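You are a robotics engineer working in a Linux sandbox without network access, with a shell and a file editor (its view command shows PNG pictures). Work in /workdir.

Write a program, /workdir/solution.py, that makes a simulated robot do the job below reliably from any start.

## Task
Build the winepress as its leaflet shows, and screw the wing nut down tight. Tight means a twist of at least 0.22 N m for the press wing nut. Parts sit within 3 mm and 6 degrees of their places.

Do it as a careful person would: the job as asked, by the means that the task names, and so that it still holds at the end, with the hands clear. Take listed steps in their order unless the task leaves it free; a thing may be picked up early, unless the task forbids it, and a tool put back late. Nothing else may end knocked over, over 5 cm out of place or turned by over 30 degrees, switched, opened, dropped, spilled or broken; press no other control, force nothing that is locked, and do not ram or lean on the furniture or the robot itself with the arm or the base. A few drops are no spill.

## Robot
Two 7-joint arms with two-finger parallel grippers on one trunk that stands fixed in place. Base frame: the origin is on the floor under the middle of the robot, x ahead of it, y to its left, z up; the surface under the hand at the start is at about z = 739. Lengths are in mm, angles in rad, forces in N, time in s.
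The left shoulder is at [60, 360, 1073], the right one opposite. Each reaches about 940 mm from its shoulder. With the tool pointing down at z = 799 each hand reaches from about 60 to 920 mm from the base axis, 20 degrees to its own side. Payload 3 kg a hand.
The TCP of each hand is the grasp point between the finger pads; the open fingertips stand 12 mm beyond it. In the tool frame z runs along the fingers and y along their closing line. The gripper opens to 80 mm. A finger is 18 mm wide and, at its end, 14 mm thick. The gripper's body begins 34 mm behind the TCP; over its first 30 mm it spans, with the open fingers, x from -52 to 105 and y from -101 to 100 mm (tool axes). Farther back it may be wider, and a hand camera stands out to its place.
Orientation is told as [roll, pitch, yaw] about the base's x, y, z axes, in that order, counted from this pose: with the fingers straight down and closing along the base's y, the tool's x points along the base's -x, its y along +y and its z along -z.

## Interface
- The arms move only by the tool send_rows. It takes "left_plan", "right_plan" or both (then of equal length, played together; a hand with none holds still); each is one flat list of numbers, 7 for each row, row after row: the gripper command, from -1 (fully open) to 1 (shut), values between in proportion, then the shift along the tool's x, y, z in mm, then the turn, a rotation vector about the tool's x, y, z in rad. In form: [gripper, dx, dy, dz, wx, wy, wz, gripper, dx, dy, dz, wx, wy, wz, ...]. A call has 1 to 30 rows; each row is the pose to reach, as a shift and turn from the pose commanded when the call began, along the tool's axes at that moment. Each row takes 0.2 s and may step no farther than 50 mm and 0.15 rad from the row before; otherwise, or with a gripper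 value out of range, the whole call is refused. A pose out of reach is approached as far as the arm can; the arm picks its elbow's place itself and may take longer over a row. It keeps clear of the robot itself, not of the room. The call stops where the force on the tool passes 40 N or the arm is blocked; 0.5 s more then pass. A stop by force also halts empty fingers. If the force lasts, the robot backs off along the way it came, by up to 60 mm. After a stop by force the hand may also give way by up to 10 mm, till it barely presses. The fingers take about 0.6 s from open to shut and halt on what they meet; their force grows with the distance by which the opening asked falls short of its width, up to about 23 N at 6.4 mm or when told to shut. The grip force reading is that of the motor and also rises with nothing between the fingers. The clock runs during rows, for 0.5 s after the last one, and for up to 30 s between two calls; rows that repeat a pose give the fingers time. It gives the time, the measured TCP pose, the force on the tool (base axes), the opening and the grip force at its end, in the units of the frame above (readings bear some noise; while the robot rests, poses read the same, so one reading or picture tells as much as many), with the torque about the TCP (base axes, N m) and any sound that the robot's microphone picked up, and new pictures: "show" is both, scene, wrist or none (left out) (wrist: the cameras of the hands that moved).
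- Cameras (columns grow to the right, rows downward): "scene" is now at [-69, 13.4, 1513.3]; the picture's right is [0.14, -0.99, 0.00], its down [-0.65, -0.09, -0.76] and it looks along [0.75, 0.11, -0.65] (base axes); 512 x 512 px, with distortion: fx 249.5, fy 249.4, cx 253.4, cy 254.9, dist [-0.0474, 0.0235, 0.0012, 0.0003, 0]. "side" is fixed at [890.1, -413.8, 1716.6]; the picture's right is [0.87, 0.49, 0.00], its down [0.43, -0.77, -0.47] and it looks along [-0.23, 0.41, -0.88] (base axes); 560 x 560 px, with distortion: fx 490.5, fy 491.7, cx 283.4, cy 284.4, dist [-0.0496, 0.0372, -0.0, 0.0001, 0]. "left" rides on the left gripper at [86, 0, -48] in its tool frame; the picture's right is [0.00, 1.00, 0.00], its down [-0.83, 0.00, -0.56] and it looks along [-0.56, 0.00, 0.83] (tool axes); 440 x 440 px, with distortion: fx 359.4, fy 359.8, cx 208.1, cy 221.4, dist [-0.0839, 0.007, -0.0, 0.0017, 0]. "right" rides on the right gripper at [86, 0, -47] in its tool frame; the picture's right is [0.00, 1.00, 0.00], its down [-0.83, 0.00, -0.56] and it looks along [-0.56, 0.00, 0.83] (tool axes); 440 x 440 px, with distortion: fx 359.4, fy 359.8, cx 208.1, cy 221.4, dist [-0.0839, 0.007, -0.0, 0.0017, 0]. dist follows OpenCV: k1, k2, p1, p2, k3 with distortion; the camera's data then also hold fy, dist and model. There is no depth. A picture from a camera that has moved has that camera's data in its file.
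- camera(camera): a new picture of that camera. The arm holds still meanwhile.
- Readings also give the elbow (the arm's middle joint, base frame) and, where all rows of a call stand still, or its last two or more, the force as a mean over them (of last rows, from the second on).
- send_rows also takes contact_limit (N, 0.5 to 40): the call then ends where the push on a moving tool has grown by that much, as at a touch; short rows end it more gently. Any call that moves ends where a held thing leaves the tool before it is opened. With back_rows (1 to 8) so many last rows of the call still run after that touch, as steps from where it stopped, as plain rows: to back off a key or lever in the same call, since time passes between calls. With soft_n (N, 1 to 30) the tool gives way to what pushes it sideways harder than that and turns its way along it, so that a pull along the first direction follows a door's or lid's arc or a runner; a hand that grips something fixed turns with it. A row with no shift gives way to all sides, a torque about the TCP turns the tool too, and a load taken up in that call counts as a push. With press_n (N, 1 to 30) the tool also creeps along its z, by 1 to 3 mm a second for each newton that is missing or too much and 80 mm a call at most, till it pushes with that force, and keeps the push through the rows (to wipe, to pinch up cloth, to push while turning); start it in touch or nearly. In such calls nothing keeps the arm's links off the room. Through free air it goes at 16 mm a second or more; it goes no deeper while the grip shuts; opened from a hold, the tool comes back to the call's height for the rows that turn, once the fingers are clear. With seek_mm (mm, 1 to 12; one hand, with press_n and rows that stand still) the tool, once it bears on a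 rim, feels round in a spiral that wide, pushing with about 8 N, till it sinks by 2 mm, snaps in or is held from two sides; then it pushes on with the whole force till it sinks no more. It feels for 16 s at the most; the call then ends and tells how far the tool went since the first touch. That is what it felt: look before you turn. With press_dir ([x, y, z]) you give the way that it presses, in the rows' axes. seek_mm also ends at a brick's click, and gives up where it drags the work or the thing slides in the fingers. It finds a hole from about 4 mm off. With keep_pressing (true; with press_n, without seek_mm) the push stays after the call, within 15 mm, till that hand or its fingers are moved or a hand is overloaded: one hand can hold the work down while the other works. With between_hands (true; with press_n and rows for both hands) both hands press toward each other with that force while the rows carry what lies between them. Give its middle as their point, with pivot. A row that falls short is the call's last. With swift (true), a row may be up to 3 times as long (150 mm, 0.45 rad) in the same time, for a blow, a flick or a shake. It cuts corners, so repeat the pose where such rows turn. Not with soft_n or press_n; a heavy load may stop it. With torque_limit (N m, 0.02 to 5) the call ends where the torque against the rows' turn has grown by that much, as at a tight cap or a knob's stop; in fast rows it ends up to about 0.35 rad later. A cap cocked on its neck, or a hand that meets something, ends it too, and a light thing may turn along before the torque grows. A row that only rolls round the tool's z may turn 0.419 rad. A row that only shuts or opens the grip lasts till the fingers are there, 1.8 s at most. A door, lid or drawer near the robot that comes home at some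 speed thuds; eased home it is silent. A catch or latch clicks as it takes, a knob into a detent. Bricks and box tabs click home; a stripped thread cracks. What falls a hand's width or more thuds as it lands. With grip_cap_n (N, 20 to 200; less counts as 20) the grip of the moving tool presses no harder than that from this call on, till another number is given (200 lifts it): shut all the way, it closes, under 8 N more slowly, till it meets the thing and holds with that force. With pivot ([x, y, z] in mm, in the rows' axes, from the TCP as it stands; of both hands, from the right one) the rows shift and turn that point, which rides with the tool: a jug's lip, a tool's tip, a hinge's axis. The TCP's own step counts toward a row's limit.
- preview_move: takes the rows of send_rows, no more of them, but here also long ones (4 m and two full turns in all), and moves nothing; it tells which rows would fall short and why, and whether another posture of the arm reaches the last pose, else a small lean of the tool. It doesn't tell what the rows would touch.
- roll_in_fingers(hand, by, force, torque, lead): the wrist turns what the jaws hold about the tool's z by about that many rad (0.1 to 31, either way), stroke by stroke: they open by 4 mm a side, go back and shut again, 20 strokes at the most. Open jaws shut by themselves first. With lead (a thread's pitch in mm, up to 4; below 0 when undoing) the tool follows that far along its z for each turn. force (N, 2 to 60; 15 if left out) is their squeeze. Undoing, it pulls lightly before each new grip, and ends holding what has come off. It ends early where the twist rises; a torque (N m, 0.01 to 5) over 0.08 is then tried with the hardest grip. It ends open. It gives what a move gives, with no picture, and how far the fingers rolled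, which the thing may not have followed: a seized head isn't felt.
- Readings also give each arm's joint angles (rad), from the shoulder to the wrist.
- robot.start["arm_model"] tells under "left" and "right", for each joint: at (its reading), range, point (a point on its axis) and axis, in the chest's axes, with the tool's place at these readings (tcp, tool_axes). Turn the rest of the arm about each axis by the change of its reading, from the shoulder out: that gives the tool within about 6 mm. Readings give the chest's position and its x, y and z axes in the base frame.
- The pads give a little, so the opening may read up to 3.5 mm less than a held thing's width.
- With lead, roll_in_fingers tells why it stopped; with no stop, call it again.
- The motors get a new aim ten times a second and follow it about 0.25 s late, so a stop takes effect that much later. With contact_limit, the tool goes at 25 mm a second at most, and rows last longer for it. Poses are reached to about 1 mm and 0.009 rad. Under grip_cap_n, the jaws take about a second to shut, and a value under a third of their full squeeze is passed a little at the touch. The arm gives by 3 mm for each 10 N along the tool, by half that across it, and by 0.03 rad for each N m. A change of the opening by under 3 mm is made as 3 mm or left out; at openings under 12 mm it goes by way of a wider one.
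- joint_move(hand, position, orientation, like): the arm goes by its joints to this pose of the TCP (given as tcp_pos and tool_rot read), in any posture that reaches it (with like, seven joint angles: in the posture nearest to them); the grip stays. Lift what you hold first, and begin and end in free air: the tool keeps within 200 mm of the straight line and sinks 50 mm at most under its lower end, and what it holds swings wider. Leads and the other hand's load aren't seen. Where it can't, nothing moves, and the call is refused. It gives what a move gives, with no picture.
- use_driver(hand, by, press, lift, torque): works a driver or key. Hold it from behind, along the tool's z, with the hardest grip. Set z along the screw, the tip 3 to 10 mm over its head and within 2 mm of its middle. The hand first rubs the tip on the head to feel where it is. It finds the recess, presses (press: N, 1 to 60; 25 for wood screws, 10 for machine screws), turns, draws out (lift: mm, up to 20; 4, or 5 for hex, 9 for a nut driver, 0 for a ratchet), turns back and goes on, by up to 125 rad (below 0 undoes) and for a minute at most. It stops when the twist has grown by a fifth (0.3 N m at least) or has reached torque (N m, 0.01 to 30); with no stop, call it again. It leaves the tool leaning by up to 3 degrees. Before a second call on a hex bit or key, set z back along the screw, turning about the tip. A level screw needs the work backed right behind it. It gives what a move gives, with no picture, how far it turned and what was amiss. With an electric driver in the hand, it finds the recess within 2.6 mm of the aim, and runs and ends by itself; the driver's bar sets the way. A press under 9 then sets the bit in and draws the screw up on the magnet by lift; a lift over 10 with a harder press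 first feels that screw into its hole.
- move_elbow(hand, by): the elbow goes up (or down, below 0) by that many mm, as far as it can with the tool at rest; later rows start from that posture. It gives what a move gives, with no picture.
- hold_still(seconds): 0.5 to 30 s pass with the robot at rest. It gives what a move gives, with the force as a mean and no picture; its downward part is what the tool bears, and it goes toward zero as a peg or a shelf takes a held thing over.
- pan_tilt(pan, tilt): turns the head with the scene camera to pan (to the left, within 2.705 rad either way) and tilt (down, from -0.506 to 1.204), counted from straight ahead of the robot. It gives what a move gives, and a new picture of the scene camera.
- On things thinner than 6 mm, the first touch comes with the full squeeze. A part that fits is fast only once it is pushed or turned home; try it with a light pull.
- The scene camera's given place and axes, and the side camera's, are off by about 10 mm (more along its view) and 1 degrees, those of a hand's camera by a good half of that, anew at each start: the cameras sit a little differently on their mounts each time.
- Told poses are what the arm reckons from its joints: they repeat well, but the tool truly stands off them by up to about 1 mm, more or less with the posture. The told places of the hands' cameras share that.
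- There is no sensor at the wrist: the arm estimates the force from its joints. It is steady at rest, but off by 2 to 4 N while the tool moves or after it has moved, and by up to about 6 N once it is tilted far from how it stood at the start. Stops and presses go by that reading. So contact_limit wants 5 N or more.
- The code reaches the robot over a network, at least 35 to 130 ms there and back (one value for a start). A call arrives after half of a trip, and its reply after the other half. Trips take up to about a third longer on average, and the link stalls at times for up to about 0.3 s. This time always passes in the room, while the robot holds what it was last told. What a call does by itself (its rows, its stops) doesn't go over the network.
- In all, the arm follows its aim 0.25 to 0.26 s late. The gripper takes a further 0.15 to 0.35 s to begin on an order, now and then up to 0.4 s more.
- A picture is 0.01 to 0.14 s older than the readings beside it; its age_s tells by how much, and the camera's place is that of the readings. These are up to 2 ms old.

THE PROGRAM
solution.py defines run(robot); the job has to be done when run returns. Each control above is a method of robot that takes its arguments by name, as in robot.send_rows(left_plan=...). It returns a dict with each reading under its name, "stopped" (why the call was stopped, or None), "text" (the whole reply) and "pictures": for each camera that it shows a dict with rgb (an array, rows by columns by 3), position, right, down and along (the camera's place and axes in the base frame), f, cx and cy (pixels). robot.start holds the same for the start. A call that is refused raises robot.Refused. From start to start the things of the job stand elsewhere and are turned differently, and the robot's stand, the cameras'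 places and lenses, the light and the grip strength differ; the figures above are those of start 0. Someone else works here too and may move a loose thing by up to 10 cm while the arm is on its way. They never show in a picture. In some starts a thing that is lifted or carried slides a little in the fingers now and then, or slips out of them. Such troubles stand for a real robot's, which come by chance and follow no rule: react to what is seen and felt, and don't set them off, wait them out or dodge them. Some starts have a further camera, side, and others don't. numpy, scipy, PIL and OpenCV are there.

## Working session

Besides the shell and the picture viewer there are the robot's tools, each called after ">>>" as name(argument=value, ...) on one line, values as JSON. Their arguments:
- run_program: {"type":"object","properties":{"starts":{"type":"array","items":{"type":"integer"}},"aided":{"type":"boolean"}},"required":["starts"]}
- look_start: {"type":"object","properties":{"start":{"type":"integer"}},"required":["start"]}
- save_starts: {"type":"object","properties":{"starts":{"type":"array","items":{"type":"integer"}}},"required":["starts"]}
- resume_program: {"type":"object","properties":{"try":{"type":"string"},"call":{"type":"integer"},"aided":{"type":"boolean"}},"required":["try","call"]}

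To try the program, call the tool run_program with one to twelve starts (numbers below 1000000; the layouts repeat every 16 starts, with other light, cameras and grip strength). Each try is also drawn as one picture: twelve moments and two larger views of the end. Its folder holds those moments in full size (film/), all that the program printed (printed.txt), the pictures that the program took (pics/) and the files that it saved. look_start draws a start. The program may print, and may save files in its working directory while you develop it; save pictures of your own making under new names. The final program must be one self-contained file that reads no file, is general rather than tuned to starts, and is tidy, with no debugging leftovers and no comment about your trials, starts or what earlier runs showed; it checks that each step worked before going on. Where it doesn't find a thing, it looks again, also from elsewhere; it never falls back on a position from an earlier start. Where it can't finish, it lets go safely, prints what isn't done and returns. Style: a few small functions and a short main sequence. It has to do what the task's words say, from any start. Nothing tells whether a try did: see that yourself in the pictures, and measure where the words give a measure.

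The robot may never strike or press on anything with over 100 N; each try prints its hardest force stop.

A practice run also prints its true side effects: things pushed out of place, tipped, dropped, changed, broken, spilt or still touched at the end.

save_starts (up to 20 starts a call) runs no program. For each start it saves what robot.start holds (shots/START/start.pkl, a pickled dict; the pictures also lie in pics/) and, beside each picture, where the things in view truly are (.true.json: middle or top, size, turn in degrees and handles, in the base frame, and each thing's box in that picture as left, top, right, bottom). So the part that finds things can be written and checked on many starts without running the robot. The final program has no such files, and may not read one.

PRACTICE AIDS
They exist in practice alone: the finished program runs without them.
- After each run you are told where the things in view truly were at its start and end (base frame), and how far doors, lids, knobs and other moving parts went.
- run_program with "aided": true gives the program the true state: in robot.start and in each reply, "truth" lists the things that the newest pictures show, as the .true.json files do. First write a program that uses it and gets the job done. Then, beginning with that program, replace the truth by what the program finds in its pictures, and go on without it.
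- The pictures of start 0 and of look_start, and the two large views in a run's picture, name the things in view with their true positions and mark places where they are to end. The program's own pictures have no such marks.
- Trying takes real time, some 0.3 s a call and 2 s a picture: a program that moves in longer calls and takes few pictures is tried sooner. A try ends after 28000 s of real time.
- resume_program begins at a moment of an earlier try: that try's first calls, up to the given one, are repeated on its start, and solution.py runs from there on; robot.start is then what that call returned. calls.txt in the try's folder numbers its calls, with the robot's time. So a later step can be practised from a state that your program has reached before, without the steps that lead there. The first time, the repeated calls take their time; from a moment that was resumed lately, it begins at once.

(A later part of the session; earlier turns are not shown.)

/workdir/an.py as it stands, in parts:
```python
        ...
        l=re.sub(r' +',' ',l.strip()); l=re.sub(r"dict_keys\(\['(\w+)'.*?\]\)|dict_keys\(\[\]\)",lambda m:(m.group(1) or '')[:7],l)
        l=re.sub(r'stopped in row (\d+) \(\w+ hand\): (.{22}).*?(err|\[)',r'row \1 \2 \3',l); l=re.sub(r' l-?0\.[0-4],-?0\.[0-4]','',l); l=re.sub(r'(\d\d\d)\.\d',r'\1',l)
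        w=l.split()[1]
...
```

>>> run_program(starts=[34,46,37,42,44,49,54,40], aided=true)

```text
start 34: the program ran to its end; ended at 1385 s after 791 calls; force stops 0; side effects: none; picture: runs/027_start34/film.png
truly, at the start (base frame, mm): press stave middle [576.0, 301.0, 798.0], turned 3.0 degrees; press stave middle [626.0, 304.0, 798.0], turned 3.0 degrees; press stave middle [676.0, 306.0, 798.0], turned 3.0 degrees; press stave middle [726.0, 309.0, 798.0], turned 3.0 degrees; press stave middle [776.0, 311.0, 798.0], turned 3.0 degrees; press stave middle [665.0, -55.0, 798.0], turned -3.0 degrees; press stave middle [715.0, -58.0, 798.0], turned -3.0 degrees; press stave middle [765.0, -60.0, 798.0], turned -3.0 degrees; press stave middle [815.0, -63.0, 798.0], turned -3.0 degrees; press stave middle [864.0, -65.0, 798.0], turned -3.0 degrees; press hoop middle [641.0, 454.0, 747.0], turned -5.0 degrees; half moon board middle [573.0, -188.0, 756.0], turned -108.0 degrees; half moon board middle [701.0, -248.0, 756.0], turned -87.0 degrees; notched press block middle [830.0, -167.0, 754.0], turned -22.0 degrees; notched press block middle [791.0, -231.0, 754.0], turned -5.0 degrees; notched press block middle [799.0, -286.0, 754.0], turned -4.0 degrees
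truly, at the end (base frame, mm): press stave middle [576.0, 301.0, 798.0], turned 3.0 degrees; press stave middle [626.0, 304.0, 798.0], turned 3.0 degrees; press stave middle [676.0, 306.0, 798.0], turned 3.0 degrees; press stave middle [726.0, 309.0, 798.0], turned 3.0 degrees; press stave middle [776.0, 311.0, 798.0], turned 3.0 degrees; press stave middle [665.0, -55.0, 798.0], turned -3.0 degrees; press stave middle [715.0, -58.0, 798.0], turned -3.0 degrees; press stave middle [765.0, -60.0, 798.0], turned -3.0 degrees; press stave middle [815.0, -63.0, 798.0], turned -3.0 degrees; press stave middle [864.0, -65.0, 798.0], turned -3.0 degrees; press hoop middle [641.0, 454.0, 747.0], turned -5.0 degrees; half moon board middle [690.0, 100.0, 812.0], turned 90.0 degrees; half moon board middle [750.0, 100.0, 812.0], turned -90.0 degrees; notched press block middle [843.0, -174.0, 754.0], turned -22.0 degrees; notched press block middle [694.0, 100.0, 864.0], turned 90.0 degrees; notched press block middle [720.0, 126.0, 839.0], turned 0.0 degrees
The winepress is not finished: not every block is in its place.

start 46: the program ran to its end; ended at 1695 s after 1139 calls; force stops 0; side effects: none; picture: runs/027_start46/film.png
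truly, at the start (base frame, mm): press stave middle [589.0, 254.0, 798.0], turned 12.0 degrees; press stave middle [638.0, 264.0, 798.0], turned 12.0 degrees; press stave middle [687.0, 274.0, 798.0], turned 12.0 degrees; press stave middle [736.0, 284.0, 798.0], turned 12.0 degrees; press stave middle [785.0, 294.0, 798.0], turned 12.0 degrees; press stave middle [572.0, -105.0, 798.0], turned 11.0 degrees; press stave middle [621.0, -95.0, 798.0], turned 11.0 degrees; press stave middle [670.0, -85.0, 798.0], turned 11.0 degrees; press stave middle [719.0, -76.0, 798.0], turned 11.0 degrees; press stave middle [768.0, -66.0, 798.0], turned 11.0 degrees; press hoop middle [690.0, 456.0, 747.0], turned -9.0 degrees; half moon board middle [595.0, -215.0, 756.0], turned -90.0 degrees; half moon board middle [685.0, -222.0, 756.0], turned -91.0 degrees; notched press block middle [782.0, -177.0, 754.0], turned -12.0 degrees; notched press block middle [790.0, -222.0, 754.0], turned 0.0 degrees; notched press block middle [778.0, -288.0, 754.0], turned 1.0 degrees
truly, at the end (base frame, mm): press stave middle [741.0, 34.0, 844.0], turned -72.0 degrees; press stave middle [789.0, 100.0, 844.0], turned 0.0 degrees; press stave middle [776.0, 140.0, 844.0], turned 36.0 degrees; press stave middle [741.0, 166.0, 844.0], turned 72.0 degrees; press stave middle [699.0, 165.0, 844.0], turned -72.0 degrees; press stave middle [776.0, 59.0, 844.0], turned -36.0 degrees; press stave middle [651.0, 100.0, 844.0], turned 0.0 degrees; press stave middle [665.0, 141.0, 844.0], turned -36.0 degrees; press stave middle [664.0, 60.0, 844.0], turned 36.0 degrees; press stave middle [699.0, 34.0, 844.0], turned 72.0 degrees; press hoop middle [719.0, 101.0, 869.0], turned -91.0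 degrees; half moon board middle [690.0, 100.0, 812.0], turned 90.0 degrees; half moon board middle [750.0, 100.0, 812.0], turned -90.0 degrees; notched press block middle [747.0, 100.0, 864.0], turned 90.0 degrees; notched press block middle [720.0, 74.0, 839.0], turned -1.0 degrees; notched press block middle [694.0, 100.0, 864.0], turned 90.0 degrees
The winepress is built and its wing nut is tight.

start 37: the program ran to its end; ended at 1862 s after 1182 calls; force stops 0; side effects: none; picture: runs/027_start37/film.png
truly, at the start (base frame, mm): press stave middle [626.0, 307.0, 798.0], turned -9.0 degrees; press stave middle [675.0, 299.0, 798.0], turned -9.0 degrees; press stave middle [725.0, 291.0, 798.0], turned -9.0 degrees; press stave middle [774.0, 283.0, 798.0], turned -9.0 degrees; press stave middle [824.0, 275.0, 798.0], turned -9.0 degrees; press stave middle [662.0, -57.0, 798.0], turned -5.0 degrees; press stave middle [712.0, -61.0, 798.0], turned -5.0 degrees; press stave middle [762.0, -65.0, 798.0], turned -5.0 degrees; press stave middle [811.0, -69.0, 798.0], turned -5.0 degrees; press stave middle [861.0, -73.0, 798.0], turned -5.0 degrees; press hoop middle [719.0, 440.0, 747.0], turned 0.0 degrees; half moon board middle [575.0, -142.0, 756.0], turned -81.0 degrees; half moon board middle [673.0, -205.0, 756.0], turned -90.0 degrees; notched press block middle [798.0, -155.0, 754.0], turned -5.0 degrees; notched press block middle [783.0, -198.0, 754.0], turned -3.0 degrees; notched press block middle [844.0, -245.0, 754.0], turned 10.0 degrees
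truly, at the end (base frame, mm): press stave middle [775.0, 59.0, 844.0], turned -37.0 degrees; press stave middle [664.0, 59.0, 844.0], turned 36.0 degrees; press stave middle [789.0, 100.0, 844.0], turned 0.0 degrees; press stave middle [664.0, 140.0, 844.0], turned -36.0 degrees; press stave middle [698.0, 166.0, 844.0], turned -72.0 degrees; press stave middle [776.0, 140.0, 844.0], turned 36.0 degrees; press stave middle [651.0, 100.0, 844.0], turned 0.0 degrees; press stave middle [741.0, 166.0, 844.0], turned 72.0 degrees; press stave middle [699.0, 35.0, 844.0], turned -108.0 degrees; press stave middle [741.0, 35.0, 844.0], turned 108.0 degrees; press hoop middle [719.0, 100.0, 869.0], turned 89.0 degrees; half moon board middle [690.0, 100.0, 812.0], turned 90.0 degrees; half moon board middle [750.0, 100.0, 812.0], turned -90.0 degrees; notched press block middle [747.0, 100.0, 864.0], turned -90.0 degrees; notched press block middle [694.0, 100.0, 864.0], turned -90.0 degrees; notched press block middle [721.0, 74.0, 839.0], turned 0.0 degrees
The winepress is built and its wing nut is tight.

start 42: the program ran to its end; ended at 1351 s after 775 calls; force stops 0; side effects: none; picture: runs/027_start42/film.png
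truly, at the start (base frame, mm): press stave middle [665.0, 296.0, 798.0], turned -10.0 degrees; press stave middle [715.0, 287.0, 798.0], turned -10.0 degrees; press stave middle [764.0, 278.0, 798.0], turned -10.0 degrees; press stave middle [813.0, 270.0, 798.0], turned -10.0 degrees; press stave middle [862.0, 261.0, 798.0], turned -10.0 degrees; press stave middle [623.0, -103.0, 798.0], turned 1.0 degrees; press stave middle [673.0, -102.0, 798.0], turned 1.0 degrees; press stave middle [723.0, -101.0, 798.0], turned 1.0 degrees; press stave middle [773.0, -100.0, 798.0], turned 1.0 degrees; press stave middle [823.0, -99.0, 798.0], turned 1.0 degrees; press hoop middle [687.0, 455.0, 747.0], turned 1.0 degrees; half moon board middle [598.0, -233.0, 756.0], turned -84.0 degrees; half moon board middle [691.0, -216.0, 756.0], turned -84.0 degrees; notched press block middle [816.0, -178.0, 754.0], turned -5.0 degrees; notched press block middle [790.0, -222.0, 754.0], turned 0.0 degrees; notched press block middle [830.0, -288.0, 754.0], turned 0.0 degrees
truly, at the end (base frame, mm): press stave middle [665.0, 296.0, 798.0], turned -10.0 degrees; press stave middle [715.0, 287.0, 798.0], turned -10.0 degrees; press stave middle [764.0, 278.0, 798.0], turned -10.0 degrees; press stave middle [813.0, 270.0, 798.0], turned -10.0 degrees; press stave middle [862.0, 261.0, 798.0], turned -10.0 degrees; press stave middle [623.0, -103.0, 798.0], turned 1.0 degrees; press stave middle [673.0, -102.0, 798.0], turned 1.0 degrees; press stave middle [723.0, -101.0, 798.0], turned 1.0 degrees; press stave middle [773.0, -100.0, 798.0], turned 1.0 degrees; press stave middle [823.0, -99.0, 798.0], turned 1.0 degrees; press hoop middle [687.0, 455.0, 747.0], turned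 1.0 degrees; half moon board middle [690.0, 100.0, 812.0], turned 90.0 degrees; half moon board middle [750.0, 100.0, 812.0], turned -90.0 degrees; notched press block middle [794.0, -177.0, 754.0], turned -5.0 degrees; notched press block middle [694.0, 100.0, 864.0], turned 90.0 degrees; notched press block middle [721.0, 126.0, 839.0], turned 0.0 degrees
The winepress is not finished: not every block is in its place.

start 44: the program ran to its end; ended at 1331 s after 769 calls; force stops 0; side effects: none; picture: runs/027_start44/film.png
truly, at the start (base frame, mm): press stave middle [655.0, 278.0, 798.0], turned 5.0 degrees; press stave middle [705.0, 282.0, 798.0], turned 5.0 degrees; press stave middle [755.0, 287.0, 798.0], turned 5.0 degrees; press stave middle [805.0, 292.0, 798.0], turned 5.0 degrees; press stave middle [855.0, 297.0, 798.0], turned 5.0 degrees; press stave middle [590.0, -106.0, 798.0], turned 0.0 degrees; press stave middle [640.0, -106.0, 798.0], turned 0.0 degrees; press stave middle [690.0, -107.0, 798.0], turned 0.0 degrees; press stave middle [740.0, -107.0, 798.0], turned 0.0 degrees; press stave middle [790.0, -107.0, 798.0], turned 0.0 degrees; press hoop middle [649.0, 484.0, 747.0], turned 8.0 degrees; half moon board middle [594.0, -257.0, 756.0], turned -76.0 degrees; half moon board middle [690.0, -227.0, 756.0], turned -79.0 degrees; notched press block middle [793.0, -167.0, 754.0], turned -1.0 degrees; notched press block middle [784.0, -233.0, 754.0], turned 3.0 degrees; notched press block middle [811.0, -289.0, 754.0], turned -2.0 degrees
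truly, at the end (base frame, mm): press stave middle [655.0, 278.0, 798.0], turned 5.0 degrees; press stave middle [705.0, 282.0, 798.0], turned 5.0 degrees; press stave middle [755.0, 287.0, 798.0], turned 5.0 degrees; press stave middle [805.0, 292.0, 798.0], turned 5.0 degrees; press stave middle [855.0, 297.0, 798.0], turned 5.0 degrees; press stave middle [590.0, -106.0, 798.0], turned 0.0 degrees; press stave middle [640.0, -106.0, 798.0], turned 0.0 degrees; press stave middle [690.0, -107.0, 798.0], turned 0.0 degrees; press stave middle [740.0, -107.0, 798.0], turned 0.0 degrees; press stave middle [790.0, -107.0, 798.0], turned 0.0 degrees; press hoop middle [649.0, 484.0, 747.0], turned 8.0 degrees; half moon board middle [690.0, 100.0, 812.0], turned 90.0 degrees; half moon board middle [751.0, 100.0, 812.0], turned -90.0 degrees; notched press block middle [806.0, -167.0, 754.0], turned 0.0 degrees; notched press block middle [721.0, 125.0, 839.0], turned 0.0 degrees; notched press block middle [721.0, 73.0, 839.0], turned 0.0 degrees
The winepress is not finished: not every block is in its place.

start 49: the program ran to its end; ended at 1413 s after 834 calls; force stops 0; side effects: none; picture: runs/027_start49/film.png
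truly, at the start (base frame, mm): press stave middle [611.0, 275.0, 798.0], turned -7.0 degrees; press stave middle [661.0, 269.0, 798.0], turned -7.0 degrees; press stave middle [710.0, 263.0, 798.0], turned -7.0 degrees; press stave middle [760.0, 257.0, 798.0], turned -7.0 degrees; press stave middle [810.0, 251.0, 798.0], turned -7.0 degrees; press stave middle [678.0, -82.0, 798.0], turned 7.0 degrees; press stave middle [728.0, -76.0, 798.0], turned 7.0 degrees; press stave middle [778.0, -70.0, 798.0], turned 7.0 degrees; press stave middle [827.0, -63.0, 798.0], turned 7.0 degrees; press stave middle [877.0, -57.0, 798.0], turned 7.0 degrees; press hoop middle [694.0, 479.0, 747.0], turned 1.0 degrees; half moon board middle [603.0, -160.0, 756.0], turned -86.0 degrees; half moon board middle [689.0, -208.0, 756.0], turned -104.0 degrees; notched press block middle [806.0, -159.0, 754.0], turned 9.0 degrees; notched press block middle [799.0, -220.0, 754.0], turned -7.0 degrees; notched press block middle [793.0, -271.0, 754.0], turned 8.0 degrees
truly, at the end (base frame, mm): press stave middle [611.0, 275.0, 798.0], turned -7.0 degrees; press stave middle [661.0, 269.0, 798.0], turned -7.0 degrees; press stave middle [710.0, 263.0, 798.0], turned -7.0 degrees; press stave middle [760.0, 257.0, 798.0], turned -7.0 degrees; press stave middle [810.0, 251.0, 798.0], turned -7.0 degrees; press stave middle [678.0, -82.0, 798.0], turned 7.0 degrees; press stave middle [728.0, -76.0, 798.0], turned 7.0 degrees; press stave middle [778.0, -70.0, 798.0], turned 7.0 degrees; press stave middle [827.0, -63.0, 798.0], turned 7.0 degrees; press stave middle [877.0, -57.0, 798.0], turned 7.0 degrees; press hoop middle [694.0, 479.0, 747.0], turned 1.0 degrees; half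 moon board middle [691.0, 100.0, 812.0], turned 90.0 degrees; half moon board middle [750.0, 100.0, 812.0], turned -90.0 degrees; notched press block middle [800.0, -160.0, 754.0], turned 10.0 degrees; notched press block middle [720.0, 74.0, 839.0], turned 0.0 degrees; notched press block middle [719.0, 126.0, 839.0], turned 0.0 degrees
The winepress is not finished: not every block is in its place.

start 54: the program ran to its end; ended at 2001 s after 1298 calls; force stops 0; side effects: none; picture: runs/027_start54/film.png
truly, at the start (base frame, mm): press stave middle [597.0, 287.0, 798.0], turned -6.0 degrees; press stave middle [646.0, 282.0, 798.0], turned -6.0 degrees; press stave middle [696.0, 277.0, 798.0], turned -6.0 degrees; press stave middle [746.0, 272.0, 798.0], turned -6.0 degrees; press stave middle [796.0, 267.0, 798.0], turned -6.0 degrees; press stave middle [661.0, -51.0, 798.0], turned -5.0 degrees; press stave middle [711.0, -56.0, 798.0], turned -5.0 degrees; press stave middle [760.0, -60.0, 798.0], turned -5.0 degrees; press stave middle [810.0, -64.0, 798.0], turned -5.0 degrees; press stave middle [860.0, -69.0, 798.0], turned -5.0 degrees; press hoop middle [734.0, 451.0, 747.0], turned 1.0 degrees; half moon board middle [592.0, -228.0, 756.0], turned -84.0 degrees; half moon board middle [669.0, -214.0, 756.0], turned -88.0 degrees; notched press block middle [828.0, -159.0, 754.0], turned -31.0 degrees; notched press block middle [777.0, -235.0, 754.0], turned 1.0 degrees; notched press block middle [779.0, -282.0, 754.0], turned -2.0 degrees
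truly, at the end (base frame, mm): press stave middle [664.0, 60.0, 844.0], turned 36.0 degrees; press stave middle [789.0, 100.0, 844.0], turned 0.0 degrees; press stave middle [776.0, 140.0, 844.0], turned 36.0 degrees; press stave middle [776.0, 60.0, 844.0], turned -36.0 degrees; press stave middle [742.0, 165.0, 844.0], turned 72.0 degrees; press stave middle [651.0, 100.0, 844.0], turned 0.0 degrees; press stave middle [664.0, 141.0, 844.0], turned -36.0 degrees; press stave middle [699.0, 165.0, 844.0], turned -72.0 degrees; press stave middle [699.0, 35.0, 844.0], turned -108.0 degrees; press stave middle [742.0, 35.0, 844.0], turned 108.0 degrees; press hoop middle [720.0, 101.0, 869.0], turned 90.0 degrees; half moon board middle [690.0, 101.0, 812.0], turned 90.0 degrees; half moon board middle [750.0, 100.0, 812.0], turned -90.0 degrees; notched press block middle [746.0, 100.0, 864.0], turned -91.0 degrees; notched press block middle [694.0, 101.0, 864.0], turned 90.0 degrees; notched press block middle [720.0, 127.0, 839.0], turned 0.0 degrees
The winepress is built and its wing nut is tight.

start 40: the program ran to its end; ended at 1899 s after 1214 calls; force stops 0; side effects: none; picture: runs/027_start40/film.png
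truly, at the start (base frame, mm): press stave middle [598.0, 303.0, 798.0], turned -10.0 degrees; press stave middle [647.0, 295.0, 798.0], turned -10.0 degrees; press stave middle [697.0, 286.0, 798.0], turned -10.0 degrees; press stave middle [746.0, 278.0, 798.0], turned -10.0 degrees; press stave middle [795.0, 269.0, 798.0], turned -10.0 degrees; press stave middle [653.0, -106.0, 798.0], turned 15.0 degrees; press stave middle [701.0, -93.0, 798.0], turned 15.0 degrees; press stave middle [749.0, -80.0, 798.0], turned 15.0 degrees; press stave middle [798.0, -67.0, 798.0], turned 15.0 degrees; press stave middle [846.0, -54.0, 798.0], turned 15.0 degrees; press hoop middle [672.0, 461.0, 747.0], turned 14.0 degrees; half moon board middle [567.0, -137.0, 756.0], turned -96.0 degrees; half moon board middle [685.0, -215.0, 756.0], turned -90.0 degrees; notched press block middle [839.0, -183.0, 754.0], turned -3.0 degrees; notched press block middle [802.0, -232.0, 754.0], turned 3.0 degrees; notched press block middle [817.0, -274.0, 754.0], turned -6.0 degrees
truly, at the end (base frame, mm): press stave middle [776.0, 60.0, 844.0], turned -36.0 degrees; press stave middle [789.0, 100.0, 844.0], turned 0.0 degrees; press stave middle [651.0, 100.0, 844.0], turned 0.0 degrees; press stave middle [664.0, 140.0, 844.0], turned -36.0 degrees; press stave middle [699.0, 166.0, 844.0], turned -72.0 degrees; press stave middle [776.0, 141.0, 844.0], turned 36.0 degrees; press stave middle [742.0, 166.0, 844.0], turned 72.0 degrees; press stave middle [664.0, 60.0, 844.0], turned 37.0 degrees; press stave middle [699.0, 34.0, 844.0], turned 73.0 degrees; press stave middle [741.0, 34.0, 844.0], turned 108.0 degrees; press hoop middle [721.0, 101.0, 869.0], turned 92.0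 degrees; half moon board middle [690.0, 100.0, 812.0], turned 90.0 degrees; half moon board middle [750.0, 100.0, 812.0], turned -90.0 degrees; notched press block middle [747.0, 100.0, 864.0], turned 90.0 degrees; notched press block middle [694.0, 100.0, 864.0], turned 90.0 degrees; notched press block middle [720.0, 127.0, 839.0], turned 0.0 degrees
The winepress is built and its wing nut is tight.
```

```bash
cd /workdir
for s in 34 42 44 49; do echo == $s; awk '/MOVE block [a-z]* w(30|5) /{n=1} n' runs/027_start$s/log.txt | grep -vE "HUNT|RELOC" | sed 's/  */ /g; s/stopped in //; s/(right hand).*measured one//; s/->.*//' | cut -c1-95 | head -12; done
```

```text
== 34
 246 MOVE block right w30 tilt 0.50 RELAY [830.8 -168.0 739.0 y158 l0.0,0.0] 
 252 fit BLOCK 0.91 (0.4 0.2 -0.4) (0.0 0.0 -0.2)
 261 gap 28.4 force 30.7
 262 SLIPPED row 3  [831.1 -167.9 794.8 y-112 l-140.5,56.0] 0.0
 286 MOVE block right w30 tilt 0.50 RELAY [832.0 -168.8 738.8 y158 l0.2,0.5] 
 293 fit BLOCK 0.94 (-0.2 -0.1 -0.4) (-0.0 -0.0 0.1)
 305 gap 28.1 force 31.4
 306 SLIPPED row 3  [831.5 -169.1 791.3 y-109 l-141.8,53.7] 0.0
 330 MOVE block right w30 tilt -0.50 RELAY [832.4 -169.8 739.0 y158 l0.0,0.4] 
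 336 fit BLOCK 0.80 (0.3 0.5 -0.3) (-0.0 -0.0 0.4)
 341 gap 28.1 force 31.0
 342 SLIPPED row 3  [832.7 -169.5 795.4 y69 l-141.1,55.3] 0.0
== 42
 224 MOVE block right w30 tilt 0.50 RELAY [815.8 -179.1 739.0 y175 l0.0,0.0] 
 230 fit BLOCK 0.88 (-0.2 -0.0 -0.8) (-0.0 -0.0 -0.5)
 242 gap 27.8 force 42.1
 243 SLIPPED row 3  [815.3 -179.5 794.6 y-96 l-150.4,15.3] 0.0
 267 MOVE block right w30 tilt 0.50 RELAY [814.9 -178.9 738.3 y-6 l-0.2,0.2] 
 274 fit BLOCK 0.88 (-0.6 -0.4 -0.4) (0.0 -0.0 -0.1)
 284 gap 28.2 force 42.2
 285 SLIPPED row 3  [813.6 -178.9 793.0 y-94 l-151.3,12.9] 0.0
 309 MOVE block right w30 tilt 0.50 RELAY [811.7 -178.1 738.5 y-6 l-0.3,0.3] 
 316 fit BLOCK 0.88 (-0.4 -0.5 -0.6) (0.0 -0.0 -0.0)
 324 gap 27.8 force 42.0
 325 SLIPPED row 3  [811.2 -178.8 792.2 y-94 l-151.3,13.5] 0.0
== 44
 269 MOVE block right w30 tilt 0.50 RELAY [794.5 -169.0 739.0 y-1 l-0.0,0.0] 
 275 fit BLOCK 0.96 (-1.5 0.3 -0.8) (-0.0 -0.0 -0.0)
 287 gap 27.8 force 34.1
 288 SLIPPED row 3  [792.9 -168.9 794.0 y-90 l-151.2,0.1] 0.0
 312 MOVE block right w30 tilt 0.50 RELAY [794.8 -168.5 739.7 y-1 l0.1,-0.2] 
 319 fit BLOCK 0.95 (-1.2 -0.0 -1.3) (-0.0 -0.0 -0.0)
 331 gap 28.4 force 34.2
 332 SLIPPED row 3  [793.5 -167.9 794.0 y-92 l-151.7,4.4] 0.0
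 356 MOVE block right w30 tilt 0.50 RELAY [795.2 -168.8 739.4 y179 l-0.6,0.1] 
 363 fit BLOCK 0.89 (-1.3 0.1 -1.1) (0.0 -0.0 0.1)
 375 gap 28.4 force 33.6
 376 SLIPPED row 3  [793.4 -168.2 794.2 y-91 l-152.0,1.9] 0.0
== 49
 314 MOVE block right w30 tilt 0.00 RELAY [846.5 -271.8 748.5 y-114 l36.7,81.9] 
 321 fit BLOCK 0.86 (-0.6 0.3 -0.0) (0.1 -0.0 0.0)
 333 gap 29.6 force 39.7
 341 fit BLOCK 0.96 (-0.8 -1.3 -2.4) (-1.0 0.1 0.4)
 351 HANDED right 
 351 ASIDE
 359 held 0.87 (-0.1 -1.2 -0.2) (-0.0 -0.2 -0.2)
 362 held 0.87 (0.2 0.4 0.3) (-0.0 -0.1 -0.0)
 363 play left dict_keys(['contact_limit']) row 6 (left hand): the force on the tool changed by
 363 set_in -1.4
 368 fit BLOCK 1.00 (1.7 0.7 -1.4) (-0.2 -0.1 0.1)
 368 stands [591.7 -19.3 737.6 y0 l-0.2,-0.1]
```

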